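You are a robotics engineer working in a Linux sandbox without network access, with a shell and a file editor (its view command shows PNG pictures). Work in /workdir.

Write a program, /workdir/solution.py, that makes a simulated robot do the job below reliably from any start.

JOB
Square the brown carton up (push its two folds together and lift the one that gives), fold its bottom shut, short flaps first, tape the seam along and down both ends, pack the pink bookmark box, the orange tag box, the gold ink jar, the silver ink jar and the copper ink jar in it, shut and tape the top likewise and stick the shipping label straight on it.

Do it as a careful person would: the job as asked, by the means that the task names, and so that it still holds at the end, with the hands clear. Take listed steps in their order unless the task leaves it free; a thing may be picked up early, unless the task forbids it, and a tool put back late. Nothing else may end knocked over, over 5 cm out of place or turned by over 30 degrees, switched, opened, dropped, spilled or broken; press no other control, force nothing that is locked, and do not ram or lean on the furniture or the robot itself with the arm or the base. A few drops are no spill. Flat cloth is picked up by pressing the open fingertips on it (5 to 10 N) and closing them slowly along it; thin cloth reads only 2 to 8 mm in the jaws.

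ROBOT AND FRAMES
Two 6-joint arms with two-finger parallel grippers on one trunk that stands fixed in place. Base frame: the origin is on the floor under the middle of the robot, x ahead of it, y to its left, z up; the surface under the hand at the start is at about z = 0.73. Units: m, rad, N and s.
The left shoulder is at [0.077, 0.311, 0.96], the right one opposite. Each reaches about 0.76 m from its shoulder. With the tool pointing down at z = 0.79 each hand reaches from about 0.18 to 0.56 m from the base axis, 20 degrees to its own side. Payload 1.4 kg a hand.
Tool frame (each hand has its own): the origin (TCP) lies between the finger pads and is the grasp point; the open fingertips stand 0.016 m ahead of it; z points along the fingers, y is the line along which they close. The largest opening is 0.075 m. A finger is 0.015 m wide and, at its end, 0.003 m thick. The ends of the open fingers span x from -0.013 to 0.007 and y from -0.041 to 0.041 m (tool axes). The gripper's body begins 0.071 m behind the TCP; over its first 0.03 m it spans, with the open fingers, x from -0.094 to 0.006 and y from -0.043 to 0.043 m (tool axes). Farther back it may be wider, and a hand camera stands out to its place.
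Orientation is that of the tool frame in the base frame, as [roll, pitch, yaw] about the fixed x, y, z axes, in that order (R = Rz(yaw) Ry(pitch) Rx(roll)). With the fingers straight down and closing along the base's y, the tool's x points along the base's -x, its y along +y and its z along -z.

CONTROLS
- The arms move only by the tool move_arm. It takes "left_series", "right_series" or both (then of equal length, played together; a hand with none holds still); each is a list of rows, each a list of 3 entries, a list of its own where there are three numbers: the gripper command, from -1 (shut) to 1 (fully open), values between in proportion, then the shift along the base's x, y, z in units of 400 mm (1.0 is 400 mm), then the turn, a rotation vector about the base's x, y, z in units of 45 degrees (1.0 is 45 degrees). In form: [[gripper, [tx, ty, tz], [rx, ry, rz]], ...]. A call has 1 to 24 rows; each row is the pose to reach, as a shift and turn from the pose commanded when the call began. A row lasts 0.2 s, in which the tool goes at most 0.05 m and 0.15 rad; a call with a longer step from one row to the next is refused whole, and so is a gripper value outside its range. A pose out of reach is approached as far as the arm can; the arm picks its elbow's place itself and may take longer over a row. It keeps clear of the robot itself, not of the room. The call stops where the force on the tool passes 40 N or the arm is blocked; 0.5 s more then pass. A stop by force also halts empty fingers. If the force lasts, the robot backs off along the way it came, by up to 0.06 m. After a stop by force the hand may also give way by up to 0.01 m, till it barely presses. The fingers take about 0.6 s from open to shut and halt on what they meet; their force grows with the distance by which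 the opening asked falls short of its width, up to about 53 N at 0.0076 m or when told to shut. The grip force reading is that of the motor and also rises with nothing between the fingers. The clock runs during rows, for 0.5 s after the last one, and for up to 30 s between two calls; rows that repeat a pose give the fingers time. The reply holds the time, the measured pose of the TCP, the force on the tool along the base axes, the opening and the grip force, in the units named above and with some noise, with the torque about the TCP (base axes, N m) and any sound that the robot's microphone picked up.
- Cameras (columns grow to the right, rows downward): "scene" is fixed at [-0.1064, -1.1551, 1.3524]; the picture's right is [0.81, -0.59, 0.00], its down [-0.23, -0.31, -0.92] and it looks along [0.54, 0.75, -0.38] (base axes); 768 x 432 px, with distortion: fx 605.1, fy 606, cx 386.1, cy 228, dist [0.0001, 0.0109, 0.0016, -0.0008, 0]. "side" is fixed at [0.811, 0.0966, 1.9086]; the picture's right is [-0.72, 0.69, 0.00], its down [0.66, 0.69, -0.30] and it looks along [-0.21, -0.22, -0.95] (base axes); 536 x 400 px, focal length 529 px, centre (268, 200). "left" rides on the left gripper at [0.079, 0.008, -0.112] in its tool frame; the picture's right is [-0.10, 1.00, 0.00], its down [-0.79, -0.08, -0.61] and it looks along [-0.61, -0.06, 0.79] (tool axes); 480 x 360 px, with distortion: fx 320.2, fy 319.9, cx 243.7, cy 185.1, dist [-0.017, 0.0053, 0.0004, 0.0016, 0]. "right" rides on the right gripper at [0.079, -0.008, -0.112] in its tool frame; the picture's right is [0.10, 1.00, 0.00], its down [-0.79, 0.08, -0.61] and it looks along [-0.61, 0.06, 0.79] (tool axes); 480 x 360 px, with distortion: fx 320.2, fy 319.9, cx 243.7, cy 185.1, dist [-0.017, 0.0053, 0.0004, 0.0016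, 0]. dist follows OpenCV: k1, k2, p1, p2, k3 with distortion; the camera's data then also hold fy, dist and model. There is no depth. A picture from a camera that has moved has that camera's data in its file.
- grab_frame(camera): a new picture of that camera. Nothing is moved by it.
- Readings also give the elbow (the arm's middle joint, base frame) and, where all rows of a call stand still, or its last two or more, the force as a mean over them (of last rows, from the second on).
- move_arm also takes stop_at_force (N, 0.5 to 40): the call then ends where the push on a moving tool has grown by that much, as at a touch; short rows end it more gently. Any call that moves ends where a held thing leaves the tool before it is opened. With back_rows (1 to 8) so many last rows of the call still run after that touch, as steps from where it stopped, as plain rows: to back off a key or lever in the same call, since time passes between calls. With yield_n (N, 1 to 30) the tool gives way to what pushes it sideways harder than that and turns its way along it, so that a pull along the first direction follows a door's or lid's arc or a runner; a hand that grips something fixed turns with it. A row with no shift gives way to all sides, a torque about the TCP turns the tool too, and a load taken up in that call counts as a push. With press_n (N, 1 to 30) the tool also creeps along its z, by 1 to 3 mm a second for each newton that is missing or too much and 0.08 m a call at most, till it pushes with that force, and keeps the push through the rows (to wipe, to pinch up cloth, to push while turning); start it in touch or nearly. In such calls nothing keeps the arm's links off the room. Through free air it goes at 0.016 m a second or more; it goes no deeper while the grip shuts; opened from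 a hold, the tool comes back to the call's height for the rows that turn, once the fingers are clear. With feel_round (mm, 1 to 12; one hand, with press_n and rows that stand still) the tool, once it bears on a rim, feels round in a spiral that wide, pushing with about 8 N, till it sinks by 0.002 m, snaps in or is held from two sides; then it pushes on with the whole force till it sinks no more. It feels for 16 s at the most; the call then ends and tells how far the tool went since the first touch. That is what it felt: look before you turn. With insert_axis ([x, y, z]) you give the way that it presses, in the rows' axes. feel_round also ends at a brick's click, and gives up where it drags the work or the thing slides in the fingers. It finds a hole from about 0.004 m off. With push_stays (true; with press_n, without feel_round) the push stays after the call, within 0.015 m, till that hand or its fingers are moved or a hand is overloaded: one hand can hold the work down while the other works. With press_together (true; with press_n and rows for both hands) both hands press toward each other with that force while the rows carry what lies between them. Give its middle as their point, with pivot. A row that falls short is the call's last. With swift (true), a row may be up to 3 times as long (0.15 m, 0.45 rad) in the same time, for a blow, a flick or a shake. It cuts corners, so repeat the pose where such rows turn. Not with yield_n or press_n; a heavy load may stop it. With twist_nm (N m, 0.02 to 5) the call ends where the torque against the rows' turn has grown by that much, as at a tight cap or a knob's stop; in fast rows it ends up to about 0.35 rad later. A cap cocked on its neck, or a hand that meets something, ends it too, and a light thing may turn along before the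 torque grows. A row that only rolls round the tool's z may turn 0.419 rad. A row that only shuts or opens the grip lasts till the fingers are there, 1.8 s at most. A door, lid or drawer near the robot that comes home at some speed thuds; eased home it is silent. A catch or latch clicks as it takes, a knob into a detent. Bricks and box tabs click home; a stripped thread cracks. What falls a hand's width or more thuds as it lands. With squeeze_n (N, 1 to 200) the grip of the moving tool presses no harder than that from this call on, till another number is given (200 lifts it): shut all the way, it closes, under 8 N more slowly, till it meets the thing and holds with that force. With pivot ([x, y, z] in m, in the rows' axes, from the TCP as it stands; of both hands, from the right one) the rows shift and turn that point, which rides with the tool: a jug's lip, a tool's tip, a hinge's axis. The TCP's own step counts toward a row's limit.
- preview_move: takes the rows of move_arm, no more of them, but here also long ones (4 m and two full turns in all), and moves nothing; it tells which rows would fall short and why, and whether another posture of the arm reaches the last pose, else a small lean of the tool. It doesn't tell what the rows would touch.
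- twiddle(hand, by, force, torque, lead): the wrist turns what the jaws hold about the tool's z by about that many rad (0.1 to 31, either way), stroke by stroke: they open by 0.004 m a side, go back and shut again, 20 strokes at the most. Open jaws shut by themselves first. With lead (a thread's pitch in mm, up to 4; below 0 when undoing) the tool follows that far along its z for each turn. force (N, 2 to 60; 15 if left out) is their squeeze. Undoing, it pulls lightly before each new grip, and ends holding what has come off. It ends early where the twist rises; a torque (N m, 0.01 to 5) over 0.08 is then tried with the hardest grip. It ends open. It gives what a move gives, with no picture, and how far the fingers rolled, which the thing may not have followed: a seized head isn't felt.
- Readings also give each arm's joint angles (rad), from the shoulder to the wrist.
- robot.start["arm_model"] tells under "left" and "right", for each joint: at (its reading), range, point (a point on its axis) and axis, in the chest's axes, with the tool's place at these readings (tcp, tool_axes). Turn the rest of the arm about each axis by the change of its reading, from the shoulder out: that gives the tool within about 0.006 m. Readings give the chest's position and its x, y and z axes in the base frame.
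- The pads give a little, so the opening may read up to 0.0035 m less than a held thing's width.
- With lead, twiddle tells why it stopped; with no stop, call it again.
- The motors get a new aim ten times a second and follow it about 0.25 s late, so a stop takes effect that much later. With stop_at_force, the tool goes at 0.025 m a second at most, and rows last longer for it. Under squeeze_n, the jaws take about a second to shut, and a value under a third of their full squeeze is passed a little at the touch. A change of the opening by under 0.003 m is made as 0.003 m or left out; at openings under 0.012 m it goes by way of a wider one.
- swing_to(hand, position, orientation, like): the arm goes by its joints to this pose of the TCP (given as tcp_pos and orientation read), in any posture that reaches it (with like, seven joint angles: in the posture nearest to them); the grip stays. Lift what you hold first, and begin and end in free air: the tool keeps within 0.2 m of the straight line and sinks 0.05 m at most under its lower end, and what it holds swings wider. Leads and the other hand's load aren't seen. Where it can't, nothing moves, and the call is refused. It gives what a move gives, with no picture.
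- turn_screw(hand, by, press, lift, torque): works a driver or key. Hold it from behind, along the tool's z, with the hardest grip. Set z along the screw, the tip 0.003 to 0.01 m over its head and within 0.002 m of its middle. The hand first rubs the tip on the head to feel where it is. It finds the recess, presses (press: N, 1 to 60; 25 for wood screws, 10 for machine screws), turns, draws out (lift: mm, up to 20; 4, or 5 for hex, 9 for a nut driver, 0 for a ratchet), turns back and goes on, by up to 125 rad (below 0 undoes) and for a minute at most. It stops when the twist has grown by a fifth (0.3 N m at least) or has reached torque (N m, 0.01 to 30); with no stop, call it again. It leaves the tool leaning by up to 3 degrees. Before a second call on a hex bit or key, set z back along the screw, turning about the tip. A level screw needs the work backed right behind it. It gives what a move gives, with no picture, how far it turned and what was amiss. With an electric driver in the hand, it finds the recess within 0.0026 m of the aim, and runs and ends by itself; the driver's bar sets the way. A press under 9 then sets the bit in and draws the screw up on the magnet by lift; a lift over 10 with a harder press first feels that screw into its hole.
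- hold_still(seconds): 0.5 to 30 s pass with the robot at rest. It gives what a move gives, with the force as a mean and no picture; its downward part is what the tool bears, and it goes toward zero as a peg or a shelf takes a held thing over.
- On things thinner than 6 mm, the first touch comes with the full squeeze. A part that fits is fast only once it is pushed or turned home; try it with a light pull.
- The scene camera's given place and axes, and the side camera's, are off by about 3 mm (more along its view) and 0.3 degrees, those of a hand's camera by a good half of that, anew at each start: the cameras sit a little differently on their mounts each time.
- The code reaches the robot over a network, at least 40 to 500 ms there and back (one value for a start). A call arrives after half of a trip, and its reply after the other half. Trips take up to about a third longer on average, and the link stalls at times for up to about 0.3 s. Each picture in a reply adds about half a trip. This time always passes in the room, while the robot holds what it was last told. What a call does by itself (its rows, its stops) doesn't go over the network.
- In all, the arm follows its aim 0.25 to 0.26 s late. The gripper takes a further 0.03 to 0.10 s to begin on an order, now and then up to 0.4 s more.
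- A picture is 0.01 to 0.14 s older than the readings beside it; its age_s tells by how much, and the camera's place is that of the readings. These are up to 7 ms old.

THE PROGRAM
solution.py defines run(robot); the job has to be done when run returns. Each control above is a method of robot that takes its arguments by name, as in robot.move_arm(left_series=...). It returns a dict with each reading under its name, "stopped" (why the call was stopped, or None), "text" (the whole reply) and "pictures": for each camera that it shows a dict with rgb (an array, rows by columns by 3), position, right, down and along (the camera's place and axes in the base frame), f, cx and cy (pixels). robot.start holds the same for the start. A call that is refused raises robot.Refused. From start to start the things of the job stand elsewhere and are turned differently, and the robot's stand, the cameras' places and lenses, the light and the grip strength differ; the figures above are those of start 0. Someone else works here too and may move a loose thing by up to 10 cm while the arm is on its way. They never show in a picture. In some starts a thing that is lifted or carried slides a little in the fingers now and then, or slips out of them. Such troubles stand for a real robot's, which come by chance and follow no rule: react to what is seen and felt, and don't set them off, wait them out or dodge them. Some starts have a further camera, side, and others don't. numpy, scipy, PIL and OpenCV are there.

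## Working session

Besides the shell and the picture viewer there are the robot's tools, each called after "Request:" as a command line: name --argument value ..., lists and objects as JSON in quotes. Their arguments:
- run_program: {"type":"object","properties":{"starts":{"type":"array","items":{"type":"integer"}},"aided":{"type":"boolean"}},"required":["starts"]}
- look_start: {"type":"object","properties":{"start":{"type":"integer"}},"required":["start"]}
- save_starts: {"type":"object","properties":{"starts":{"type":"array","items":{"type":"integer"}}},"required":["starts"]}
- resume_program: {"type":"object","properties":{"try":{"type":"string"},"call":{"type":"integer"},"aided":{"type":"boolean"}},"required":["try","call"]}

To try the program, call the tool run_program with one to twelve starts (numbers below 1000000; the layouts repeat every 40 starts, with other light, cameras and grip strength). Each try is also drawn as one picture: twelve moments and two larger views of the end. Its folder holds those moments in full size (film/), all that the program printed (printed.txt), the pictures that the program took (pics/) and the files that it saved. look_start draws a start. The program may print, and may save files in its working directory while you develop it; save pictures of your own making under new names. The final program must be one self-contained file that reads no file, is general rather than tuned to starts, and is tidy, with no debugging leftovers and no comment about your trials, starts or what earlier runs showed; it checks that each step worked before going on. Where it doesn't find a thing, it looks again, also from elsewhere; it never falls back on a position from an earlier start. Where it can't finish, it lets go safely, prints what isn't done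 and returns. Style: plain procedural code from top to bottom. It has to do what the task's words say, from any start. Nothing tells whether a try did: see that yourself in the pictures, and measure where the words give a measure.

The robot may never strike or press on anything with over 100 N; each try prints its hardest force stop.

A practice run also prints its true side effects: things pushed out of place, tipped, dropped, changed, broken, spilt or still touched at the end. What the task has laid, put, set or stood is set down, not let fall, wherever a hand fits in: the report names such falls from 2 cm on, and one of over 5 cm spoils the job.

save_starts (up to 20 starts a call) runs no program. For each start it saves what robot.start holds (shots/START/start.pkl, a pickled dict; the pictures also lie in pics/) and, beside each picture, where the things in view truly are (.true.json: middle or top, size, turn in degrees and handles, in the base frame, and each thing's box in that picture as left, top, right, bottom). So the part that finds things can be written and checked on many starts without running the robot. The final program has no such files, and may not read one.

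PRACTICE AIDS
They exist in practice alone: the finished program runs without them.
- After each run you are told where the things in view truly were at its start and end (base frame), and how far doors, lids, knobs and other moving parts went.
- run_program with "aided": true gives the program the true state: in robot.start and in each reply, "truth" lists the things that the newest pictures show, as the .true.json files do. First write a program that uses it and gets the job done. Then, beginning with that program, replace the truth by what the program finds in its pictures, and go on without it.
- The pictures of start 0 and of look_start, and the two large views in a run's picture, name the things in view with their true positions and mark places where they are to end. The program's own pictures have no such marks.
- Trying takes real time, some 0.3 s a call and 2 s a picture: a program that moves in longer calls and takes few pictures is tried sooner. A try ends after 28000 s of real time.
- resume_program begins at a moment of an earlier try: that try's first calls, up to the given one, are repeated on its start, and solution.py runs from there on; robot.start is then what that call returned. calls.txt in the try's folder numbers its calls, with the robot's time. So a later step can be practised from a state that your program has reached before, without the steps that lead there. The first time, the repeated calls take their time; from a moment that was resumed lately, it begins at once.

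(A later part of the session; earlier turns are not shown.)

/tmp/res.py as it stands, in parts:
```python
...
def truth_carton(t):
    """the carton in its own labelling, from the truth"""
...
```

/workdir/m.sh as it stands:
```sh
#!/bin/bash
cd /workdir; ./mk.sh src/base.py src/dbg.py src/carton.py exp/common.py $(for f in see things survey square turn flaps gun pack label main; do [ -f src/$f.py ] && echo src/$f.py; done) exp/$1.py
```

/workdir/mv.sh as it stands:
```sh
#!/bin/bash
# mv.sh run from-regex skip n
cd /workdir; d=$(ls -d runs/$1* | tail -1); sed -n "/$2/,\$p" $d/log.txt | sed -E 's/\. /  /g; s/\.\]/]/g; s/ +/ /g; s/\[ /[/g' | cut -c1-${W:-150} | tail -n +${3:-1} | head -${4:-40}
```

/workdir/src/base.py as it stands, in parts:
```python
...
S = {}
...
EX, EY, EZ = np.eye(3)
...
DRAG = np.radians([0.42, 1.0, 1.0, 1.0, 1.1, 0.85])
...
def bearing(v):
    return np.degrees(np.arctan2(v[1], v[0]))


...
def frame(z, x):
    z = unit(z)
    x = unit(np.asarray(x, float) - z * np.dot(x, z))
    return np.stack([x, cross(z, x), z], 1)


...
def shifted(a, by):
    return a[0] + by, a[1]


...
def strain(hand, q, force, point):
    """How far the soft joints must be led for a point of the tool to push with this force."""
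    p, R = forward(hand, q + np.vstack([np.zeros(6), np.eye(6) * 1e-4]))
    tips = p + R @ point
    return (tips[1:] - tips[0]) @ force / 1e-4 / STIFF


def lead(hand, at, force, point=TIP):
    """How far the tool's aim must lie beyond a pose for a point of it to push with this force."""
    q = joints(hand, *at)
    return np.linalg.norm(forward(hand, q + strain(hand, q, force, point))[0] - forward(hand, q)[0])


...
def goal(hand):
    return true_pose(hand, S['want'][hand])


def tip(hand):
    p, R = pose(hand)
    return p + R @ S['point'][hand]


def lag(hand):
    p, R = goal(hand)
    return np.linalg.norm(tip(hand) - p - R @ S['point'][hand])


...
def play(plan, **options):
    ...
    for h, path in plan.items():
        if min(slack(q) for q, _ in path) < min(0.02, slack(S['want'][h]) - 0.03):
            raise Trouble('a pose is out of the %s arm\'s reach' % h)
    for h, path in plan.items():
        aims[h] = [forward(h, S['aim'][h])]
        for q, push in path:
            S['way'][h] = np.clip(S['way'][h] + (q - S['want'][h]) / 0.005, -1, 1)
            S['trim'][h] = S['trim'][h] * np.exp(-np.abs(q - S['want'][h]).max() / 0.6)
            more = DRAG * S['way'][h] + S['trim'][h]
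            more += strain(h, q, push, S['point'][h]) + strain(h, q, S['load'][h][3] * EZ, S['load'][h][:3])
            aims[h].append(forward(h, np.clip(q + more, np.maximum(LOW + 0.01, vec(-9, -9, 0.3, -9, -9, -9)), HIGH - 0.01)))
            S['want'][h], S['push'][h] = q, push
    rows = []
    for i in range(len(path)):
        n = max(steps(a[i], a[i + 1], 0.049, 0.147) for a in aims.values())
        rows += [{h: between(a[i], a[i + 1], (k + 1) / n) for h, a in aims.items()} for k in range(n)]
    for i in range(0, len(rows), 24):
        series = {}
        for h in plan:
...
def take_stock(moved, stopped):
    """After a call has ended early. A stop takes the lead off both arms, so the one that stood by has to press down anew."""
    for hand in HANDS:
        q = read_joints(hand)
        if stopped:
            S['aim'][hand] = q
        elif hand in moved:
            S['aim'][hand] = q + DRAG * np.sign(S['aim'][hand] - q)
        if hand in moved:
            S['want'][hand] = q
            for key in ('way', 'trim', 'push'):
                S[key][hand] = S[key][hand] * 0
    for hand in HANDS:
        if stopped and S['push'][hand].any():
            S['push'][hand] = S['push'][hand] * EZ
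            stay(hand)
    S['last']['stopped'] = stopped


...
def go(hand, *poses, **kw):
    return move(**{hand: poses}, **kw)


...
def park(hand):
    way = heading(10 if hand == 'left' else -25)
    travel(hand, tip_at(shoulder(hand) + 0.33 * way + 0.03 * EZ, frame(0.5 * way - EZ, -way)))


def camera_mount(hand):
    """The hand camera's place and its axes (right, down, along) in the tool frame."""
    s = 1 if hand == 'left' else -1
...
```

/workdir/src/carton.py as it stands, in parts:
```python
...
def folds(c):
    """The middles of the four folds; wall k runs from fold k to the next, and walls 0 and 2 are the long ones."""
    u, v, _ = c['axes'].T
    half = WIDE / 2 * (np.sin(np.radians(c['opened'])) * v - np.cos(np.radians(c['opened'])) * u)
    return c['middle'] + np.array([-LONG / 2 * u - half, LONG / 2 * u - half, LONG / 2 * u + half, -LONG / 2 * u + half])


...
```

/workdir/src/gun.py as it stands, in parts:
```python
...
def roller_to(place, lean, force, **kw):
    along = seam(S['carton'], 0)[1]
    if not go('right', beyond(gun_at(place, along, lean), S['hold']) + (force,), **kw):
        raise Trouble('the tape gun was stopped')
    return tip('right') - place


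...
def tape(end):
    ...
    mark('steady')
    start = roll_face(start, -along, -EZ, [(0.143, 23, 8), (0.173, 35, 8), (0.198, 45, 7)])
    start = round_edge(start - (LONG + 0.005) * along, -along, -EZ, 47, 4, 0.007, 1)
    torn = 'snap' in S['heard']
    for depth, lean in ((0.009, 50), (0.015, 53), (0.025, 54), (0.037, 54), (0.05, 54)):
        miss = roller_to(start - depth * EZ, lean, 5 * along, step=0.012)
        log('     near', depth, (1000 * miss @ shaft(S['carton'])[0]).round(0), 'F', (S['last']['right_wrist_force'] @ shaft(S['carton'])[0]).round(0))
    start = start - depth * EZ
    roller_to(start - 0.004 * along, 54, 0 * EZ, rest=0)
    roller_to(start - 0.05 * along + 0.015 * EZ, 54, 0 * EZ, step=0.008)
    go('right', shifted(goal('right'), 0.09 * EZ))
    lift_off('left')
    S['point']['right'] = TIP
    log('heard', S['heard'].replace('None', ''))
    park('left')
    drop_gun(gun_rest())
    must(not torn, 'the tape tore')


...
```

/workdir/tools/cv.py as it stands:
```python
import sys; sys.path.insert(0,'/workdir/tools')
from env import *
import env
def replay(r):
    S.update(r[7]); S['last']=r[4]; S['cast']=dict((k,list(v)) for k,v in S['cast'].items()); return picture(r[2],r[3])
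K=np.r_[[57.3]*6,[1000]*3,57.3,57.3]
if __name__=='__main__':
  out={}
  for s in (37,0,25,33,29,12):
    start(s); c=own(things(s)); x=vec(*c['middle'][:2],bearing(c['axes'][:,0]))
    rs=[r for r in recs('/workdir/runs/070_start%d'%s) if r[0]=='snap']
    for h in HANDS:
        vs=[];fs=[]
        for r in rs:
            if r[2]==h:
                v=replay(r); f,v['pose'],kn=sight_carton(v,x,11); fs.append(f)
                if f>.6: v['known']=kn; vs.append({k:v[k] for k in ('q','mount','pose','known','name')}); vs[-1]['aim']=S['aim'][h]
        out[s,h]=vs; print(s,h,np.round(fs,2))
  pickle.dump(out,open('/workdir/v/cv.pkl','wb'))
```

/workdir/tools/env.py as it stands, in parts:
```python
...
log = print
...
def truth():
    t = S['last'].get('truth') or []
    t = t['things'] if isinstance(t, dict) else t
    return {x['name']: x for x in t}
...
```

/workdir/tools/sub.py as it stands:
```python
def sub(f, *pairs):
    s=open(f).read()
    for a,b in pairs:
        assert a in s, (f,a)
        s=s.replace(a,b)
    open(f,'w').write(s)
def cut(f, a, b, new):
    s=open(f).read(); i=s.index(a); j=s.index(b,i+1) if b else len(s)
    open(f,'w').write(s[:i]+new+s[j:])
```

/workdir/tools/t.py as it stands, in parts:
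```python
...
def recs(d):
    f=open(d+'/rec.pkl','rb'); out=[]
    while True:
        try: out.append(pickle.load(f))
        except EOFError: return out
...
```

```bash
cd /workdir; sed -n '/^def flap_angle/,$p' src/things.py; sed -n '/^def slide/,/^def squaring/p' src/square.py
```

```text
def flap_angle(c, k, views):
    """The angle at which the views show the edges of flap k best."""
    angles, others = np.arange(-20, 125, 4), known('carton')
    scores = -((angles - c['flaps'][k]) / 30) ** 2
    for i, angle in enumerate(angles):
        for view in views:
            line = contour(view, carton_parts(bent(c, [k], angle)), others, 0.007)
            if len(line['points']) > 3:
                miss, sure, pixel = edges(view, line, 0.003)
                scores[i] += (np.minimum(sure, 0.5) * np.exp(-0.5 * (miss / (pixel + 0.001)) ** 2) - 0.2).sum()
    return angles[scores.argmax()]


def fit_carton(c, views, wide=False):
    """The carton as the views show it near where it is thought to be, and the share of its outline that they show there."""
    c = level(c)
    if wide:
        x = search(lambda x: carton_parts(moved(c, rot(EZ, x[2]))), views, [], c['middle'], (0.13, 0.13), 0.012, np.arange(-42, 43, 7))[0]
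        c = moved(c, rot(EZ, x[2]), by=vec(*(x[:2] - c['middle'][:2]), 0))
    spread = np.r_[0.015, 0.015, 0.001, 0.3, 0.3, 5, 0.3 if c['flaps'].max() > 80 else 4, np.where(c['flaps'] > 80, 0.01, 3)]
    slop = [(0.0015, 0.005) if view['name'] in HANDS else (0.0008, 0.0008) for view in views]
    x, found, _, information = refine(lambda x: carton_parts(altered(c, x)), np.zeros(15), spread, views, known('carton'), slop, (0.018, 0.012, 0.007, 0.004, 0.003), blur=1)
    return level(altered(c, x)), found * min(1, 0.005 / doubt(information, 5, 0.09))


def carton_in_sight(hand):
    """The share of the carton's corners that a free hand's camera has before it."""
    place, axes = within(pose(hand), camera_mount(hand))
    x, y, z = ((corners(plates(S['carton'])) - place) @ axes).T
    return 0 if S['push'][hand].any() or len(S['held'][hand]) else np.mean((z > 0.06) & (np.abs(x) < 0.7 * z) & (y > -0.52 * z) & (y < 0.3 * z))


def guesses(c, effort):
    """What may have become of the carton, if it is not as it was thought to be."""
    sheared = [reopened(c, angle) for angle in range(15, 125, 18)] if c['axes'][2, 1] > 0.9 and c['flaps'].max() < 25 else []
    return [c] + S['maybe'] + sheared + [moved(c, rot(EZ, turn)) for turn in (-85, 85) if effort]


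def see_carton(loose=(), free=None):
    """Looks where the carton is, and at what angles its loose flaps stand. Gives how far it is from where it was thought to be.
    Where the views leave a doubt it looks again with every camera, and then from elsewhere with a free hand."""
    before, hand = S['carton'], max(HANDS, key=carton_in_sight)
    names = ['scene'] + [hand] * int(carton_in_sight(hand) > 0.25)
    views = [picture(name) for name in names]
    for effort in range(4 if free else 2):
        c, found = fit_flat(views) if before['opened'] < 5 else fit_carton(before, views)
        if found < 0.72:
            fits = [(c, found + 0.03)] + [fit_carton(guess, views, True) for guess in guesses(before, effort) if guess['opened'] >= 5]
            if before['opened'] >= 5 and before['axes'][2, 1] > 0.9:
                fits.append(fit_flat(views))
            c, found = max(fits, key=lambda fit: fit[1] + 0.1 * (fit[0]['opened'] < 5))
        for k in loose:
            c = bent(c, [k], flap_angle(c, k, views))
        if len(loose):
            c, found = fit_carton(c, views)
        c = judge(c, found, effort, views)
        if found > 0.62 - 0.04 * effort:
            note_carton(c)
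            S['maybe'] = []
            return np.linalg.norm(folds(c) - folds(before), axis=1).max()
        if effort == 0:
            views += [picture(name) for name in S['fixed'] if name not in names]
        elif free:
            aim_camera(free, c['middle'], unit(c['middle'] - shoulder(free)) * (effort - 1) - EZ, 0.42)
            views.append(picture(free))
    raise Trouble('the carton is not as it should be')


def view_carton(loose=()):
    """Looks at the carton with the scene camera and, from its other side, with that of the left hand."""
    S['grip']['left'] = -1
    aim_camera('left', S['carton']['middle'], heading(-75) - 0.75 * EZ, 0.44)
    see_carton(loose, 'right')
    park('left')
def slide(x, clasps, height, force):
    """Clasps the carton between the two hands' fingertips and slides it toward a place and turn as far as the arms allow.
    The clasps to choose from are (extra cost, side, offset along it)."""
    c, best = S['carton'], (60, None)
    for share, extra in ((1, 0), (0.65, 6), (0.35, 14)):
        states = [slid(c, x, t) for t in np.linspace(0, share, 4)]
        for more, side, offset in clasps:
            side = side * np.sign((c['axes'] @ side)[1])
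            (left, cost), (right, cost2) = [clasp_way(hand, states, way, offset, height, force) for hand, way in zip(HANDS, (side, -side))]
            best = min(best, (cost + cost2 + extra + more, dict(left=left, right=right), states, side, offset), key=lambda b: b[0])
        if best[0] < extra + 7:
            break
    must(best[1], 'the hands cannot clasp the carton')
    _, ways, states, side, offset = best
    log('slide', 'cost %.1f' % best[0], c['middle'], round(bearing(c['axes'][:, 0])), '->', states[-1]['middle'], round(bearing(states[-1]['axes'][:, 0])), x, side, offset)

    def at(i, gap, rise, inward=0):
        outs = {hand: states[i]['axes'] @ unit(way) for hand, way in zip(HANDS, (side, -side))}
        forces = {h: -inward * out for h, out in outs.items()}
        if inward and height == TABLE:
            gone = {h: ways[h][i][0] - ways[h][0][0] for h in HANDS}
            forces = {h: level_push(h, ways[h][i], forces[h] + 1.2 * gone[h] / (np.linalg.norm(gone[h]) + 0.003)) for h in HANDS}
        return {h: [shifted(ways[h][i], gap * out + rise * EZ) + (forces[h],)] for h, out in outs.items()}

    for hand, way in at(0, 0.02, 0.03).items():
        S['grip'][hand] = -1
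        travel(hand, way[0][:2])
    must(see_carton() < 0.015, 'the carton was moved')
    S['maybe'] = states[1:]
    move(**at(0, 0.014, 0.008), step=0.015)
    settle(*HANDS, tries=1)
    move(**at(0, 0.013, 0), step=0.003)
    settle(*HANDS, tries=1)
    move(**at(0, -0.008, -0.001), step=0.004, rest=0)
    for i in range(len(states)):
        move(**at(i, -0.008, -0.001, force), step=0.012, turn=0.08, rest=3 if i == 3 else 0)
        log('   span %.0f' % (1000 * (span() - 2 * np.linalg.norm(side))))
        if span() < 2 * np.linalg.norm(side) - 0.022:
            break
    move(**at(i, 0.006, 0.003), rest=0)
    move(**at(i, 0.02, 0.03), step=0.012)
    note_carton(states[i])


def stop_pose(foot, u, twist, height, lean=28):
    """The left fingers as a stop at the carton's left fold. At this lean their upper edge is as high as the fold's crease."""
    return touching(foot + height * EZ, rot(EZ, twist) @ rot(cross(u, EZ), -lean) @ frame(-EZ, cross(EZ, u)), -EZ)


def lifter_pose(foot, u, opened, lean, tilt, twist=0):
    """The flat of the right fingers leaning over the fold that gives."""
    a = np.radians(opened)
    fold = foot - LONG * u + WIDE * (np.sin(a) * EZ - np.cos(a) * u) - min(opened / 15, 1) * (0.002 * EZ + 0.003 * u)
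    return tip_at(fold + 0.001 * EZ, rot(cross(u, EZ), -lean) @ frame(-EZ, rot(EZ, twist) @ u) @ rot(EX, tilt), FACE)


def diagonal_push(u, opened, force, down):
    a = np.radians(opened)
    slope = min(np.tan(0.6 * a), WIDE * np.sin(a) / (LONG + WIDE * np.cos(a))) if opened < 90 else 0.7
    return -force * u - down * EZ, force * (u - slope * EZ)


def fold_foot(c):
    return folds(c)[1] * vec(1, 1, 0) + TABLE * EZ + 0.001 * c['axes'][:, 0]


def squaring_ways(c):
```

```bash
cd /workdir; ./mv.sh 109_start273 'MARK first' 1 330 | grep -v "^ #\|travel\|aim" | cut -c1-170| head -75
```

```text
MARK first 244
tuck 2 cost 3.0 [3 0 0 0 0 0 0 0 1 0 0 0 0]
 see #265 0 ['sc'] found 0.90 [407 -204 857] yaw -38 open 90 [90 90 43 90 3 1 6 3] ERR [-5 -7 1] rot [0 0 -2] open 2 flaps [90 90 42 95 0 0 1 -0]
 press 0.048 [0 -2 -1]
 press 0.03 [-1 -6 -5]
 press 0.018 [-2 -5 -4]
 press 0.008 [-2 -5 -1]
 press 0 [-3 -0 -6]
 press 0 [-3 -0 -7]
 see #276 0 ['sc', 'ri'] found 0.89 [410 -202 857] yaw -37 open 90 [90 90 90 90 3 1 5 4] ERR [-3 -6 1] rot [-0 -0 -0] open 1 flaps [90 90 88 95 0 0 1 
MARK shut 277
 fit gun [0.4493 -0.5662 44.7311] found 0.91 doubt 1.7 [('right', 1184)] ERR -6 -5 -0
 off 4 [3 0 -6]
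 ! heard: rip
 off 19 [2 0 -9]
 ! heard: rip
 off 31 [2 0 -3]
 ! heard: rip
 edge -18 past -21 sunk -3 False
 edge -13 past -21 sunk -3 False
 edge -9 past -11 sunk -3 False
 edge -4 past -9 sunk -7 True
 edge 0 past 1 sunk -2 True
 edge 5 past 4 sunk 1 True
 ! heard: rip
 edge 9 past 11 sunk 37 True
 ! heard: rip
 off 7 [-23 -3 -3]
 off 16 [-14 -4 -4]
 off 35 [-5 -4 -2]
 ! heard: rip
 off 70 [3 -5 -2]
 ! heard: rip
 off 113 [2 -4 -2]
bear left cost 1.4
MARK steady 311
 ! heard: rip
 off 143 [-5 -2 -1]
 ! heard: rip
 off 173 [-1 -2 -0]
 ! heard: rip
 off 198 [4 -2 -0]
 ! heard: rip
 edge -18 past -22 sunk -2 False
 edge -13 past -21 sunk -2 False
 edge -9 past -15 sunk -2 False
 edge -4 past -11 sunk -2 True
 edge 0 past 6 sunk 14 True
 ! heard: rip
 near 0.009 [9 -5 -0] F [-2 1 -2]
 near 0.015 [9 -4 1] F [-5 1 -2]
 ! heard: rip
 near 0.025 [9 -5 3] F [-4 0 -2]
 near 0.037 [9 -6 3] F [-4 -0 -2]
 ! heard: rip
 near 0.05 [10 -6 4] F [-5 -1 -2]
 ! right hand out of reach, approached as far as the arm can: row 5 (row 5: the arm would meet the robot's body; short by 0.004 m and 0.0 rad)
TROUBLE 326 the tape gun was stopped
 ! heard: snap
STEP shutting and taping the bottom 337 627.9
 see #340 0 ['sc', 'le'] found 0.85 [419 -193 857] yaw -34 open 89 [88 92 88 112 3 -0 1 1] ERR [-3 -3 1] rot [0 -0 -1] open 1 flaps [90 90 90 95 0 0 0
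 see #344 0 ['sc', 'le'] found 0.85 [419 -192 857] yaw -34 open 89 [88 92 88 112 3 -0 1 1] ERR [-3 -2 1] rot [0 -0 -1] open 1 flaps [90 90 90 95 0 0 0
slide cost 5.1 [0.4191 -0.1923 0.8573] -34 -> [0.43 -0.2 0.8573] -44 [0.43 -0.2 -43.876] [-0.1135 -0 -0 ] 0
 see #350 0 ['sc', 'le'] found 0.83 [418 -195 857] yaw -34 open 89 [88 92 88 112 3 -0 1 3] ERR [-4 -5 1] rot [0 -0 -1] open 1 flaps [90 90 90 95 0 0 0
 span 0
 span 0
 span 0
 span 0
 see #364 0 ['sc', 'le'] found 0.86 [430 -197 857] yaw -42 open 89 [88 92 88 112 3 0 1 0] ERR [-2 -2 1] rot [0 -0 -0] open 1 flaps [90 90 90 95 0 0 0 
 press 0.048 [-1 0 -1]
 press 0.03 [-6 -0 -7]
 press 0.018 [-11 1 -22]
 press 0.008 [-3 -0 -13]
 press 0 [-3 -1 -7]
 press 0 [0 -1 -7]
```

```bash
cd /workdir; ./mv.sh 109_start273 'TROUBLE 326' 1 630 | grep -v "^ #\|travel\|aim\|press\|span\|rip" | cut -c1-150| sed -n '9,75p'; cat runs/109_start273/printed.txt | tail -12
```

```text
 see #374 0 ['sc', 'ri'] found 0.84 [439 -210 857] yaw -42 open 89 [90 90 90 90 3 0 2 0] ERR [-3 -6 1] rot [-0 -0 -0] open 0 flaps [90 90 90 95 0 0 0 
MARK shut 375
 fit gun [0.4667 -0.5724 32.7689] found 0.41 doubt 7.2 [('right', 1124)] ERR -5 -6 -16
 fit gun [0.4677 -0.5708 48.6303] found 0.85 doubt 1.8 [('right', 1128)] ERR -4 -5 -0
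 fit gun [0.4565 -0.5647 210.9139] found 0.72 doubt 11.6 [('right', 49)] ERR -15 2 162
 fit gun [0.4576 -0.5737 300.4845] found 0.72 doubt 11.4 [('right', 273)] ERR -14 -7 -109
 ! right hand out of reach, approached as far as the arm can: row 5 (row 5: joint 4 at its end (1 is at the shoulder); short by 0.006 m and 0.017 rad)
 fit gun [0.4656 -0.5678 43.0596] found 0.90 doubt 1.7 [('right', 1169)] ERR -5 -10 -1
 off 4 [4 7 -31]
 off 19 [1 5 -37]
 off 31 [2 5 -38]
 edge -18 past -43 sunk -3 False
 edge -13 past -43 sunk -2 False
 edge -9 past -40 sunk -3 False
 edge -4 past -40 sunk -3 False
 edge 0 past -35 sunk -3 False
 edge 5 past -32 sunk -3 False
 edge 9 past -26 sunk -3 False
 edge 14 past -21 sunk -2 False
 edge 18 past -15 sunk -3 False
 edge 23 past -14 sunk -5 True
 edge 27 past -12 sunk -6 True
 edge 32 past -5 sunk -6 True
TROUBLE 407 the tape gun did not come round the carton's edge
 ! heard: snap
STEP shutting and taping the bottom 418 769.6
 see #421 0 ['sc', 'le'] found 0.90 [431 -202 857] yaw -42 open 88 [92 88 92 96 2 0 2 0] ERR [-2 -3 1] rot [0 -0 -0] open 0 flaps [90 90 90 95 0 0 1 -
 see #425 0 ['sc', 'le'] found 0.89 [431 -202 857] yaw -42 open 88 [92 88 92 96 1 0 2 0] ERR [-2 -3 1] rot [0 -0 -1] open 0 flaps [90 90 90 95 0 0 1 -
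 see #436 0 ['sc'] found 0.92 [439 -212 857] yaw -42 open 88 [90 90 90 90 1 1 2 1] ERR [-4 -5 1] rot [-0 0 -0] open 0 flaps [90 90 90 95 0 0 1 -0]
MARK shut 437
 fit gun [0.4553 -0.5469 46.4548] found 0.40 doubt 3.4 [('right', 1243)] ERR -5 -4 1
 fit gun [0.455 -0.5469 44.814 ] found 0.78 doubt 1.8 [('right', 1101)] ERR -5 -4 -0
 fit gun [0.4429 -0.5448 251.9289] found 0.63 doubt 11.2 [('right', 93)] ERR -17 -2 -153
 fit gun [0.4454 -0.5396 197.5895] found 0.64 doubt 12.5 [('right', 97)] ERR -15 3 153
 fit gun [0.4549 -0.5481 44.0147] found 0.91 doubt 1.7 [('right', 1176)] ERR -5 -5 -1
 off 4 [5 8 -34]
 off 19 [2 7 -38]
 off 31 [1 6 -38]
 edge -18 past -48 sunk -3 False
 edge -13 past -46 sunk -3 False
 edge -9 past -45 sunk -3 False
 edge -4 past -40 sunk -3 False
 edge 0 past -36 sunk -3 False
 edge 5 past -32 sunk -3 False
 edge 9 past -28 sunk -3 False
 edge 14 past -23 sunk -3 False
 edge 18 past -20 sunk -3 False
 edge 23 past -18 sunk -3 False
 edge 27 past -15 sunk -3 False
 edge 32 past -13 sunk -6 True
TROUBLE 468 the tape gun did not come round the carton's edge
 ! heard: snap
STEP shutting and taping the bottom 479 878.1
 see #482 0 ['sc', 'le'] found 0.89 [433 -207 857] yaw -41 open 88 [112 88 92 104 1 0 2 -0] ERR [-2 -2 1] rot [0 -0 -0] open 0 flaps [90 90 90 95 0 0 
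 see #486 0 ['sc', 'le'] found 0.88 [433 -207 857] yaw -42 open 88 [112 88 92 104 2 0 2 0] ERR [-2 -2 1] rot [0 -0 -0] open 0 flaps [90 90 90 95 0 0 1
 see #496 0 ['sc'] found 0.90 [441 -217 857] yaw -41 open 88 [90 90 90 90 2 0 2 0] ERR [-4 -5 1] rot [-0 0 -0] open 0 flaps [90 90 90 95 1 0 1 -0]
MARK shut 497
 fit gun [0.4446 -0.5321 49.0416] found 0.47 doubt 4.9 [('right', 1282)] ERR -5 -3 5
 fit gun [0.4446 -0.5332 43.4839] found 0.83 doubt 1.7 [('right', 1083)] ERR -5 -4 -1
 fit gun [0.4337 -0.5259 207.9711] found 0.72 doubt 12.0 [('right', 100)] ERR -16 3 164
 fit gun [0.4342 -0.535 297.2309] found 0.72 doubt 11.8 [('right', 524)] ERR -15 -6 -107
 fit gun [0.4432 -0.5356 42.8211] found 0.91 doubt 1.7 [('right', 1190)] ERR -6 -6 -1
 off 4 [6 8 -33]
 off 19 [1 6 -42]
 off 31 [1 6 -45]
 edge -18 past -43 sunk -2 False
 edge -13 past -44 sunk -1 False
While shutting and taping the bottom: the tape gun was stopped.
While shutting and taping the bottom: the tape gun did not come round the carton's edge.
While shutting and taping the bottom: the tape gun did not come round the carton's edge.
While shutting and taping the bottom: the tape gun did not come round the carton's edge.
While shutting and taping the bottom: a pose is out of the right arm's reach.
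While shutting and taping the bottom: the right arm was stopped on its way.
Not done: shutting and taping the bottom; turning the carton over; packing the pink bookmark box; packing the orange tag box; packing the gold ink jar; packing the silver ink jar; packing the copper ink jar; shutting and taping the top; taking the label; laying the label on; rubbing the label on; putting the tape gun back.
```

```bash
cd /workdir; ./mv.sh 109_start273 '#324 r' 1 18 | cut -c1-200;  echo; ./mv.sh 109_start273 'MARK shut 375' 1 42 | grep -v "fit gun" | cut -c1-200
```

```text
 #324 r [325 -136 861] e [4 -11 4] F [-4 2 -2] w21.9/50 
 ! heard: rip
 near 0.05 [10 -6 4] F [-5 -1 -2]
 #325 r [320 -125 858] e [2 -2 0] F [2 -3 -5] w21.9/50 
 #326 r [295 -104 864] e [14 -10 -8] F [2 -2 -4] w21.9/50 
 ! right hand out of reach, approached as far as the arm can: row 5 (row 5: the arm would meet the robot's body; short by 0.004 m and 0.0 rad)
TROUBLE 326 the tape gun was stopped
 #327 r [201 -7 1044] e [3 2 21] F [0 -1 -6] w21.9/50 
travel right -0.0 [0.004 0.013]
 #328 r [480 -304 1165] e [70 337 382] F [-2 -1 -8] w21.9/50 
 ! heard: snap
 #329 r [417 -643 803] e [7 -3 20] F [-3 6 -4] w21.9/50 
 #330 r [418 -645 767] e [8 -5 24] F [-2 0 -2] w21.9/50 
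 #331 r [427 -639 775] e [17 2 32] F [-0 -1 0] w41.8/0 
 #332 r [419 -636 806] e [9 4 13] F [0 0 -2] w41.8/0 
 #333 l [408 -126 904] e [-2 2 -10] F [0 0 13] w0.0/4 
 #334 l [409 -87 953] e [-3 3 -8] F [0 0 -1] w0.0/4 
 #335 l [408 -86 957] e [-4 4 -14] F [-1 -0 -0] w0.0/4 

MARK shut 375
travel right 0.003 [0.005 0.016]
 #376 r [408 -644 817] e [-2 -4 19] F [1 -0 1] w49.8/0 
 #377 r [411 -641 804] e [1 -1 6] F [3 -7 -1] w49.8/0 
travel right 0.002 [0.019 0.016]
 #379 r [457 -672 836] e [24 -24 38] F [-2 2 0] w49.8/0 
 ! right hand out of reach, approached as far as the arm can: row 5 (row 5: joint 4 at its end (1 is at the shoulder); short by 0.006 m and 0.017 rad)
travel right 0.003 [0.046 0.016]
 #380 r [418 -627 763] e [-16 20 -35] F [2 -4 -1] w49.9/0 
 #381 r [429 -642 800] e [-5 5 2] F [4 -6 -1] w49.8/0 
 #383 r [410 -629 748] e [-14 11 -10] F [3 -7 -1] w49.8/0 
 #384 r [410 -629 739] e [-15 12 -4] F [-2 4 2] w49.8/0 
 #385 r [423 -638 738] e [-2 2 -5] F [2 -6 -0] w49.6/0 
 #386 r [424 -638 738] e [-0 2 -5] F [1 -6 -1] w21.7/50 
 #387 r [423 -634 779] e [-1 7 -4] F [-0 2 -6] w21.7/50 
travel right 0.01 [0.013 0.043]
 #388 r [530 -342 982] e [-38 -20 67] F [4 -2 -1] w21.7/50 
 #389 r [560 -303 890] e [-7 19 -25] F [5 -1 -2] w21.7/50 
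 #390 r [546 -298 827] e [-11 13 -22] F [0 0 -2] w21.7/51 
 #391 r [543 -299 801] e [-14 13 -48] F [-5 3 -5] w21.7/50 
 #392 r [546 -292 811] e [4 6 -40] F [6 -3 -4] w21.7/50 
 #393 r [543 -289 828] e [8 3 -31] F [8 -6 -3] w21.7/50 
 off 4 [4 7 -31]
 #394 r [540 -289 838] e [4 3 -37] F [1 -4 -7] w21.7/50 
 off 19 [1 5 -37]
 #395 r [540 -289 848] e [5 3 -38] F [4 -4 -6] w21.7/50 
 off 31 [2 5 -38]
 #396 r [543 -289 867] e [7 3 -25] F [7 -4 -4] w21.7/50 
 ! heard: rip
 edge -18 past -43 sunk -3 False
 #397 r [541 -289 867] e [6 3 -29] F [3 -4 -7] w21.7/50 
 edge -13 past -43 sunk -2 False
 #398 r [542 -290 870] e [6 2 -31] F [4 -4 -7] w21.7/50 
 edge -9 past -40 sunk -3 False
 #399 r [542 -290 870] e [6 2 -35] F [3 -4 -7] w21.7/50 
 edge -4 past -40 sunk -3 False
 #400 r [541 -290 875] e [6 2 -35] F [2 -4 -7] w21.7/50 
```

```bash
cd /workdir; sed -n '1,/^def flap_angle/p' src/things.py | sed -n '/^def fit_thing/,$p'
```

```text
def fit_thing(name, x, views):
    """Fits a thing near x in the two views that show that place best. Gives its place and turn, and how sure that is: from 1 on it can be grasped by it."""
    if name in JARS:
        return find_jar(name, views, x, (0.02, 0.02))
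    points = corners([p[0] for p in thing_parts(name, x)])
    points = (points + points.mean(0)) / 2
    views = sorted(views, key=lambda view: worth(view, points))[::-1][:2]
    views = [view for view in views if worth(view, points) >= 0.5 * worth(views[0], points)]
    step, _, need = SEARCH[name]
    x, found, _, information = refine(lambda x: thing_parts(name, x), x, vec(0.02, 0.02, 10), views, known(name), slops(views), (1.2 * step, 0.006, 0.004, 0.003))
    off = doubt(information, 2, 0.18 if name == 'gun' else 0.1)
    log('  fit', name, x, 'found %.2f doubt %.1f' % (found, 1000 * off), [(v['name'], int(worth(v, points))) for v in views], error(name, x))
    return x, found / need if off < 0.004 and close_up(views[0], points) else min(found / need, 0.99) * min(1, 0.004 / off)


def locate(name, views, middle, extent):
    if name in JARS:
        return find_jar(name, views, middle, extent)
    step, yaws, _ = SEARCH[name]
    peaks = search(lambda x: thing_parts(name, x)[:None if name == 'gun' else 1], views, [] if name == 'tray' else known(name), middle, extent, step, yaws, 3)
    fits = [fit_thing(name, x, views) for x in peaks]
    return max(zip(fits, (1.25, 1.05, 1)), key=lambda f: f[0][1] * f[1])[0]


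def note(name, x, rise=0.0):
    """Keeps a thing's place and turn, and the room that it takes."""
    S['at'][name] = x
    if name == 'gun':
        p, G = lying_gun(x)
        S['things'][name] = [box(p, G, [0.05, 0.05, 0.027]), box(p + G @ vec(0.085, -0.04, 0), G, [0.032, 0.024, 0.027]),
                             box(p + G @ vec(-0.125, -0.025, 0), G, [0.065, 0.011, 0.015])]
    elif name == 'label':
        S['things'][name] = [part(placed(x, TABLE), middle, half, None)[0] for middle, half in
                             ((vec(0.033, 0, 0.0375), (0.059, 0.06, 0.0375)), (vec(-0.04, 0, 0.0745), (0.015, 0.042, 0.004)))]
    elif name == 'tray':
        S['things'][name] = [thing_parts(name, x)[0][0]]
    else:
        foot = TABLE + rise + (0.004 if gaps(vec(x[0], x[1], TABLE), S['things']['tray']) <= 0 else 0)
        S['things'][name] = [box(*placed(x, foot + SIZES[name][2] / 2), SIZES[name] / 2)]


def look_down(target, lean=0.0, hand=None):
    """A view from above a place, by the camera of the nearer hand."""
    hand = hand or ('left' if target[1] > -0.08 else 'right')
    if np.linalg.norm((tip(OTHER[hand]) - target)[:2]) < 0.25:
        park(OTHER[hand])
    S['grip'][hand] = -1
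    aim_camera(hand, vec(target[0], target[1], TABLE + 0.02), lean * EY - EZ, 0.34)
    return picture(hand)


def seek(name, views):
    """Finds a loose thing on the table, first near where it last was. Till the views show it well, more are taken:
    from above its likeliest place, and all over the table."""
    S['things'].pop(name, None)
    last = S['at'].get(name)
    spots = sorted([vec(x, y, 0) for x in (0.38, 0.58) for y in (-0.55, -0.2, 0.15)], key=lambda p: 0 if last is None else np.linalg.norm((p - last)[:2]))
    for k in range(0 if last is None else -3, 11):
        x, sureness = locate(name, views, last, (0.13, 0.13)) if k < 0 else locate(name, views, vec(0.5, -0.18), (0.32, 0.62))
        if sureness >= 1:
            return note(name, x)
        x = last if k == -3 else x
        target = spots[k // 2] if k > 0 and k % 2 else corners([p[0] for p in thing_parts(name, x)]).mean(0)
        views.append(look_down(target, 0.25 * (0, 1, -1)[(k if k < 0 else k // 2) % 3]))
    raise Trouble('the %s is not to be found' % TITLES[name])


def recheck(name, hand):
    """Looks at a thing again from the hand that hovers over it. Gives the rigid motion by which it is off, or None if that is more than a little."""
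    old, views, at, opening = S['at'][name], [picture(hand)], goal(hand), S['grip'][hand]
    x, sureness = fit_thing(name, old, views)
    if sureness < 1.2:
        x, sureness = max((x, sureness), locate(name, views, old, (0.12, 0.12)), key=lambda f: f[1])
    if sureness >= 1:
        note(name, x)
    else:
        seek(name, views + [picture(camera) for camera in S['fixed']])
        park(OTHER[hand])
    x = S['at'][name]
    turn = rot(EZ, 0 if name in JARS else wrap(x[2] - old[2], 180 if name in SIZES else 360))
    if np.linalg.norm((x - old)[:2]) > 0.015 or turn[0, 0] < 0.99:
        return None
    if sureness < 1:
        S['grip'][hand] = opening
        travel(hand, at)
        settle(hand)
    return vec(x[0], x[1], 0) - turn @ vec(old[0], old[1], 0), turn


def level(c):
    """The carton resting on the table, with the axis that is most nearly upright quite so."""
    up = c['axes'][:, np.abs(c['axes'][2]).argmax()]
    return on_table(moved(c, from_rotvec(cross(up, EZ) * np.sign(up[2]))))


def altered(c, x):
    """The carton shifted, turned, sheared and with its flaps bent by the numbers x."""
    return dict(moved(c, from_rotvec(np.radians(x[3:6])), by=x[:3]), opened=c['opened'] + x[6], flaps=c['flaps'] + x[7:])


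def flap_angle(c, k, views):
```

```bash
cd /workdir; cat > /tmp/e.py <<'E'
exec(open('tools/sub.py').read())
sub('src/base.py',("""            S['aim'][hand] = q + DRAG * np.sign(S['aim'][hand] - q)
""","""            S['aim'][hand] = q + DRAG * np.sign(S['aim'][hand] - q) + sag(hand, q, S['push'][hand])
"""),
("""            more = DRAG * S['way'][h] + S['trim'][h]
            more += strain(h, q, push, S['point'][h]) + strain(h, q, S['load'][h][3] * EZ, S['load'][h][:3])
""","""            more = DRAG * S['way'][h] + S['trim'][h] + sag(h, q, push)
"""),
("""def lead(hand, at, force""","""def sag(hand, q, push):
    return strain(hand, q, push, S['point'][hand]) + strain(hand, q, S['load'][hand][3] * EZ, S['load'][hand][:3])


def lead(hand, at, force"""),
("""frame(0.5 * way - EZ, -way)))
""","""frame(0.5 * way - EZ, -way)))
    if lag(hand) > 0.018:
        log('resync', hand, lag(hand))
        take_stock([hand], None)
"""))
sub('src/gun.py',("""    roller_to(start - 0.004 * along, 54, 0 * EZ, rest=0)
    roller_to(start - 0.05 * along + 0.015 * EZ, 54, 0 * EZ, step=0.008)
    go('right', shifted(goal('right'), 0.09 * EZ))
""","""    roller_to(start - 0.004 * along, 54, 0 * EZ, rest=0)
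    go('right', shifted(goal('right'), 0.015 * EZ - 0.046 * along), step=0.008)
    go('right', shifted(goal('right'), 0.09 * EZ))
"""))
E
python3 /tmp/e.py; grep -n "STEP\|TROUBLE" runs/109_start278/log.txt | cut -c1-120 | sed -n '8,30p'; cat > tools/cp.py <<'E'
"""cp.py RUN a b: the true carton in the base frame whenever it moves"""
from cv import *
run,a,b=sys.argv[1],int(sys.argv[2]),int(sys.argv[3])
np.set_printoptions(precision=0,suppress=True,linewidth=200,legacy='1.25')
old=None
for r in recs('/workdir/runs/'+run):
    if r[0]=='move' and a<=r[1]<=b:
        S.update(r[3]); S['last']=r[2]; t=truth_carton(truth())
        if t is None: continue
        if old is None or np.linalg.norm(folds(t)-folds(old),axis=1).max()>0.006:
            old=t; print(r[1],r[4],1000*t['middle'],'yaw %.0f tilt %.0f'%(bearing(t['axes'][:,0]),np.degrees(np.arccos(abs(t['axes'][2,2])))),'l',1000*tip('left'),'r',1000*tip('right'),'edge %.0f'%(1000*S['edge']))
E
cd tools; python3 cp.py 109_start278 480 900 | head -40
```

```text
691:STEP packing the pink bookmark box 431 835.6
744:STEP packing the orange tag box 472 912.4
797:STEP packing the gold ink jar 513 1000.4
836:TROUBLE 542 the fingers missed the gold ink jar
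846:STEP packing the gold ink jar 549 1072.1
863:TROUBLE 561 the fingers missed the gold ink jar
873:STEP packing the gold ink jar 568 1110.4
887:TROUBLE 576 the gold ink jar was moved
897:STEP packing the gold ink jar 583 1140.9
943:STEP packing the silver ink jar 616 1218.7
996:STEP packing the copper ink jar 656 1299.6
1026:STEP shutting and taping the top 679 1346.6
1093:TROUBLE 722 the carton is not as it should be
1103:STEP shutting and taping the top 729 1436.4
1120:TROUBLE 739 the carton is not as it should be
1129:STEP shutting and taping the top 745 1482.0
1148:TROUBLE 757 the carton is not as it should be
1157:STEP shutting and taping the top 763 1543.6
1174:TROUBLE 773 the carton is not as it should be
1183:STEP shutting and taping the top 779 1592.8
1200:TROUBLE 789 the carton is not as it should be
1209:STEP shutting and taping the top 795 1641.9
1226:TROUBLE 805 the carton is not as it should be
480 ['left'] [ 441. -205.  782.] yaw 138 tilt 0 l [520. 106. 798.] r [ 359. -435.  989.] edge 343
561 ['right'] [ 446. -211.  782.] yaw 138 tilt 0 l [382. 360. 988.] r [394. -46. 750.] edge 343
602 ['right'] [ 451. -215.  782.] yaw 137 tilt 0 l [385. 356. 990.] r [417. -54. 776.] edge 343
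604 ['right'] [ 455. -217.  782.] yaw 136 tilt 0 l [385. 356. 989.] r [419. -54. 751.] edge 343
607 ['right'] [ 473. -227.  782.] yaw 129 tilt 0 l [384. 357. 989.] r [ 524. -246.  943.] edge 343
695 ['left', 'right'] [ 464. -216.  782.] yaw 131 tilt 0 l [ 392. -124.  795.] r [ 538. -301.  783.] edge 343
696 ['left', 'right'] [ 456. -207.  782.] yaw 133 tilt 0 l [ 381. -119.  795.] r [ 534. -290.  783.] edge 343
704 ['right'] [338. -94. 782.] yaw 124 tilt 1 l [383. 359. 989.] r [ 404. -152.  906.] edge 343
705 ['right'] [317. -70. 780.] yaw 122 tilt 6 l [383. 359. 989.] r [ 368. -131.  902.] edge 343
706 ['right'] [309. -70. 776.] yaw 121 tilt 15 l [383. 360. 989.] r [ 370. -119.  927.] edge 343
708 ['right'] [307. -61. 776.] yaw 125 tilt 14 l [382. 360. 989.] r [ 398. -117.  874.] edge 343
709 ['right'] [303. -64. 777.] yaw 125 tilt 9 l [382. 360. 989.] r [ 419. -145.  851.] edge 343
710 ['right'] [317. -60. 782.] yaw 117 tilt 0 l [382. 360. 989.] r [ 411. -153.  832.] edge 343
713 ['right'] [321. -58. 782.] yaw 113 tilt 0 l [381. 360. 988.] r [ 403. -145.  827.] edge 343
714 ['right'] [325. -54. 782.] yaw 110 tilt 0 l [381. 360. 988.] r [ 403. -144.  827.] edge 343
719 ['right'] [327. -57. 781.] yaw 107 tilt 5 l [382. 359. 988.] r [ 401. -151.  840.] edge 343
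720 ['right'] [284. -78. 757.] yaw 90 tilt 31 l [382. 359. 988.] r [ 416. -159.  929.] edge 343
```

```bash
cd /workdir; ./mv.sh 109_start278 '#694 l' 1 36 | cut -c1-200; ./mv.sh 109_start278 'STEP packing the gold ink jar 513' 1 100 | cut -c1-170 | grep -v "travel\|aim" | sed -n '1,62p'
```

```text
 #694 l [402 -130 795] e [8 4 -4] F [0 3 -1] w0.0/15 
 #694 r [543 -311 784] e [6 -12 -17] F [8 -9 -1] w0.0/0 
 span 3
 #695 l [392 -124 795] e [11 5 -4] F [-0 4 0] w0.0/15 
 #695 r [538 -301 783] e [7 -13 -17] F [8 -10 -1] w0.0/0 
 span 3
 #696 l [381 -119 795] e [13 6 -4] F [-0 4 0] w0.0/15 
 #696 r [534 -290 783] e [9 -12 -17] F [8 -9 1] w0.0/0 
 span 3
 #697 l [364 -111 795] e [6 4 -8] F [2 -2 -1] w0.0/15 
 #697 r [533 -293 786] e [-1 -5 -18] F [-3 2 0] w0.0/0 
 #698 l [352 -102 822] e [4 3 -8] F [3 -2 -1] w0.0/16 
 #698 r [542 -299 806] e [-2 -2 -25] F [-2 2 0] w0.0/0 
aim left 0.0 [0.23 -0.77 -0.59] 0.44
travel left 0.003 [0.014 0.064]
 #699 l [377 18 961] e [1 2 -5] F [-0 -0 -2] w0.0/15 
 #700 l [378 19 962] e [2 4 -5] F [-1 -0 -2] w0.0/15 
 see #702 0 ['sc', 'le'] found 0.86 [453 -201 783] yaw 134 open 91 [90 90 90 90 -1 -0 0 -1] ERR [2 4 1] rot [0 -0 0] open 0 flaps [90 90 90 90 -1 -1 0
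travel left 0.034 [0.064 0.068]
 #703 l [385 359 990] e [-0 2 -0] F [2 -1 1] w0.0/15 
tuck 5 cost 4.3 [0 0 0 0 0 0 1 4 1 0 0 1 1 0]
travel right 0.001 [0.004 0.025]
 #704 r [404 -152 906] e [31 -30 -33] F [4 -1 0] w40.0/1 
 #705 r [368 -131 902] e [-5 -8 -38] F [3 -0 1] w40.0/0 
 #706 r [370 -119 927] e [-3 4 -12] F [-0 -2 -1] w40.0/0 
 #707 r [386 -112 872] e [6 4 -16] F [0 -0 2] w40.0/0 
 #708 r [398 -117 874] e [19 -1 -13] F [3 0 1] w3.2/53 
 #709 r [419 -145 851] e [6 6 -11] F [-1 3 8] w2.8/53 
 #710 r [411 -153 832] e [2 2 -19] F [-2 2 9] w13.2/4 
 #711 r [407 -149 832] e [-4 7 -14] F [3 -1 8] w20.0/3 
 #712 r [404 -145 829] e [-8 13 -10] F [1 -0 10] w27.8/4 
 #713 r [403 -145 827] e [-10 14 -6] F [2 -3 14] w36.0/6 
 #714 r [403 -144 827] e [-10 15 7] F [-2 -9 22] w36.6/9 
 #715 r [407 -142 827] e [-6 16 7] F [-7 -4 18] w35.8/5 
 #716 r [408 -145 825] e [-5 14 6] F [-8 -0 20] w36.0/6 
 #717 r [411 -141 825] e [2 13 21] F [-4 -10 30] w37.2/13 
STEP packing the gold ink jar 513 1000.4
 #514 l [371 13 965] e [-2 2 -1] F [-2 2 -2] w0.0/13 
 see #516 0 ['sc', 'le'] found 0.88 [445 -204 783] yaw 138 open 92 [90 90 90 90 1 1 -0 3] ERR [2 1 1] rot [0 0 -1] open 1 flaps [90 90 90 90 1 -0 0 -0
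 #517 l [383 359 989] e [-2 1 -1] F [3 0 1] w0.0/13 
relay lgold cost 0.0 [0.39 -0.04 0 ]
 #518 r [360 -439 991] e [1 0 1] F [3 -0 2] w63.8/0 
 #519 l [594 172 803] e [-1 1 -2] F [-3 1 -0] w61.0/0 
 #520 l [598 172 805] e [3 2 0] F [4 -1 -1] w61.0/0 
 #521 l [591 170 799] e [-4 -1 -6] F [4 -0 -1] w61.0/0 
 jar gold [0.595 0.172 0 ] sure 1.44 ERR -3 3 0
 #523 l [593 169 778] e [-2 -3 1] F [-0 0 2] w61.0/0 
 #524 l [594 168 760] e [-1 -4 5] F [0 -1 2] w61.0/0 
 #525 l [593 174 754] e [-2 2 -1] F [-4 1 2] w61.0/0 
 #526 l [594 175 755] e [-1 3 0] F [-4 1 1] w37.2/26 
 #527 l [595 175 807] e [0 3 -8] F [-0 0 -2] w37.2/25 
 #528 l [387 -39 800] e [-3 1 -1] F [0 -1 1] w37.2/25 
 #529 l [388 -40 764] e [-2 -0 1] F [1 -1 -0] w37.2/26 
 #530 l [391 -40 765] e [1 -0 2] F [-3 2 0] w37.2/26 
 #531 l [391 -41 753] e [1 -1 4] F [-0 -1 2] w37.2/25 
 #532 l [391 -40 749] e [1 0 -0] F [-1 -1 1] w59.2/0 
 #533 l [391 -38 797] e [1 2 -4] F [-1 0 -1] w59.2/0 
 #534 l [385 359 990] e [0 2 0] F [4 -1 2] w59.2/0 
pack gold cost 0.0 0.2
 #535 r [387 -39 802] e [-3 1 1] F [-2 -2 0] w60.8/0 
 #536 r [393 -38 804] e [3 2 3] F [-2 -2 0] w60.8/0 
 #537 r [389 -40 800] e [-1 -0 -1] F [-0 -0 2] w60.8/0 
 jar gold [0.3835 -0.0425 0 ] sure 1.28 ERR -8 8 0
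 #539 r [379 -48 770] e [-4 -6 -3] F [2 1 1] w60.8/0 
 #540 r [383 -43 750] e [-1 -1 -1] F [0 0 2] w60.8/0 
 #541 r [382 -44 751] e [-1 -1 -0] F [-1 -3 -0] w60.8/0 
 #542 r [382 -41 751] e [-2 1 0] F [-2 -3 0] w0.0/40 
TROUBLE 542 the fingers missed the gold ink jar
 #543 r [382 -41 751] e [-1 1 0] F [-2 -2 2] w0.0/41 
 #544 r [352 -28 799] e [-3 -2 -4] F [-1 -0 -1] w0.0/41 
 #545 r [353 -27 943] e [-1 -1 -1] F [0 -0 -3] w0.0/41 
 #546 l [382 360 988] e [-3 3 -2] F [2 -0 2] w74.0/0 
 #547 l [386 361 1018] e [1 3 -2] F [-2 -0 -1] w74.0/0 
 #548 l [384 360 989] e [-1 3 -1] F [2 1 1] w74.0/0 
 #549 r [359 -441 991] e [-0 -2 1] F [3 0 2] w0.0/40 
STEP packing the gold ink jar 549 1072.1
 #550 l [374 10 964] e [-2 -2 -2] F [-3 3 -2] w0.0/41 
 see #552 0 ['sc', 'le'] found 0.89 [446 -205 783] yaw 137 open 92 [90 90 90 90 1 1 -0 2] ERR [2 1 1] rot [-0 -0 -1] open 1 flaps [90 90 90 90 1 -0 0 
 #553 l [384 360 989] e [-1 2 -1] F [2 1 2] w0.0/40 
pack gold cost 0.0 0.2
 #554 r [379 -46 798] e [-5 -3 -3] F [1 -1 1] w61.2/0 
 #555 r [385 -42 802] e [2 0 1] F [-3 -4 1] w61.2/0 
 #556 r [383 -42 802] e [-0 1 1] F [-2 -1 1] w61.2/0 
 jar gold [0.3925 -0.0485 0 ] sure 1.26 ERR -10 10 0
 #558 r [394 -49 775] e [1 -0 2] F [-1 2 2] w61.2/0 
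 #559 r [394 -48 753] e [2 1 2] F [0 1 2] w61.2/0 
 #560 r [395 -47 752] e [2 2 1] F [-1 1 2] w61.2/0 
 #561 r [394 -46 750] e [1 2 -1] F [-1 -0 2] w0.0/40 
TROUBLE 561 the fingers missed the gold ink jar
 #562 r [394 -46 749] e [1 2 -2] F [-1 -1 1] w0.0/41 
 #563 r [362 -30 802] e [-2 2 -1] F [0 -1 -2] w0.0/41 
 #564 r [365 -30 939] e [1 1 -2] F [0 -0 -1] w0.0/41 
 #565 l [381 360 988] e [-3 3 -2] F [2 1 1] w0.0/41 
 #566 l [385 361 1017] e [-0 3 -3] F [-3 -1 -3] w0.0/41 
 #567 l [382 360 989] e [-3 3 -1] F [2 2 1] w0.0/40 
 #568 r [361 -442 988] e [2 -2 -2] F [2 -1 1] w0.0/41 
STEP packing the gold ink jar 568 1110.4
 #569 l [373 7 965] e [-3 -3 -1] F [-2 3 -2] w0.0/41 
```

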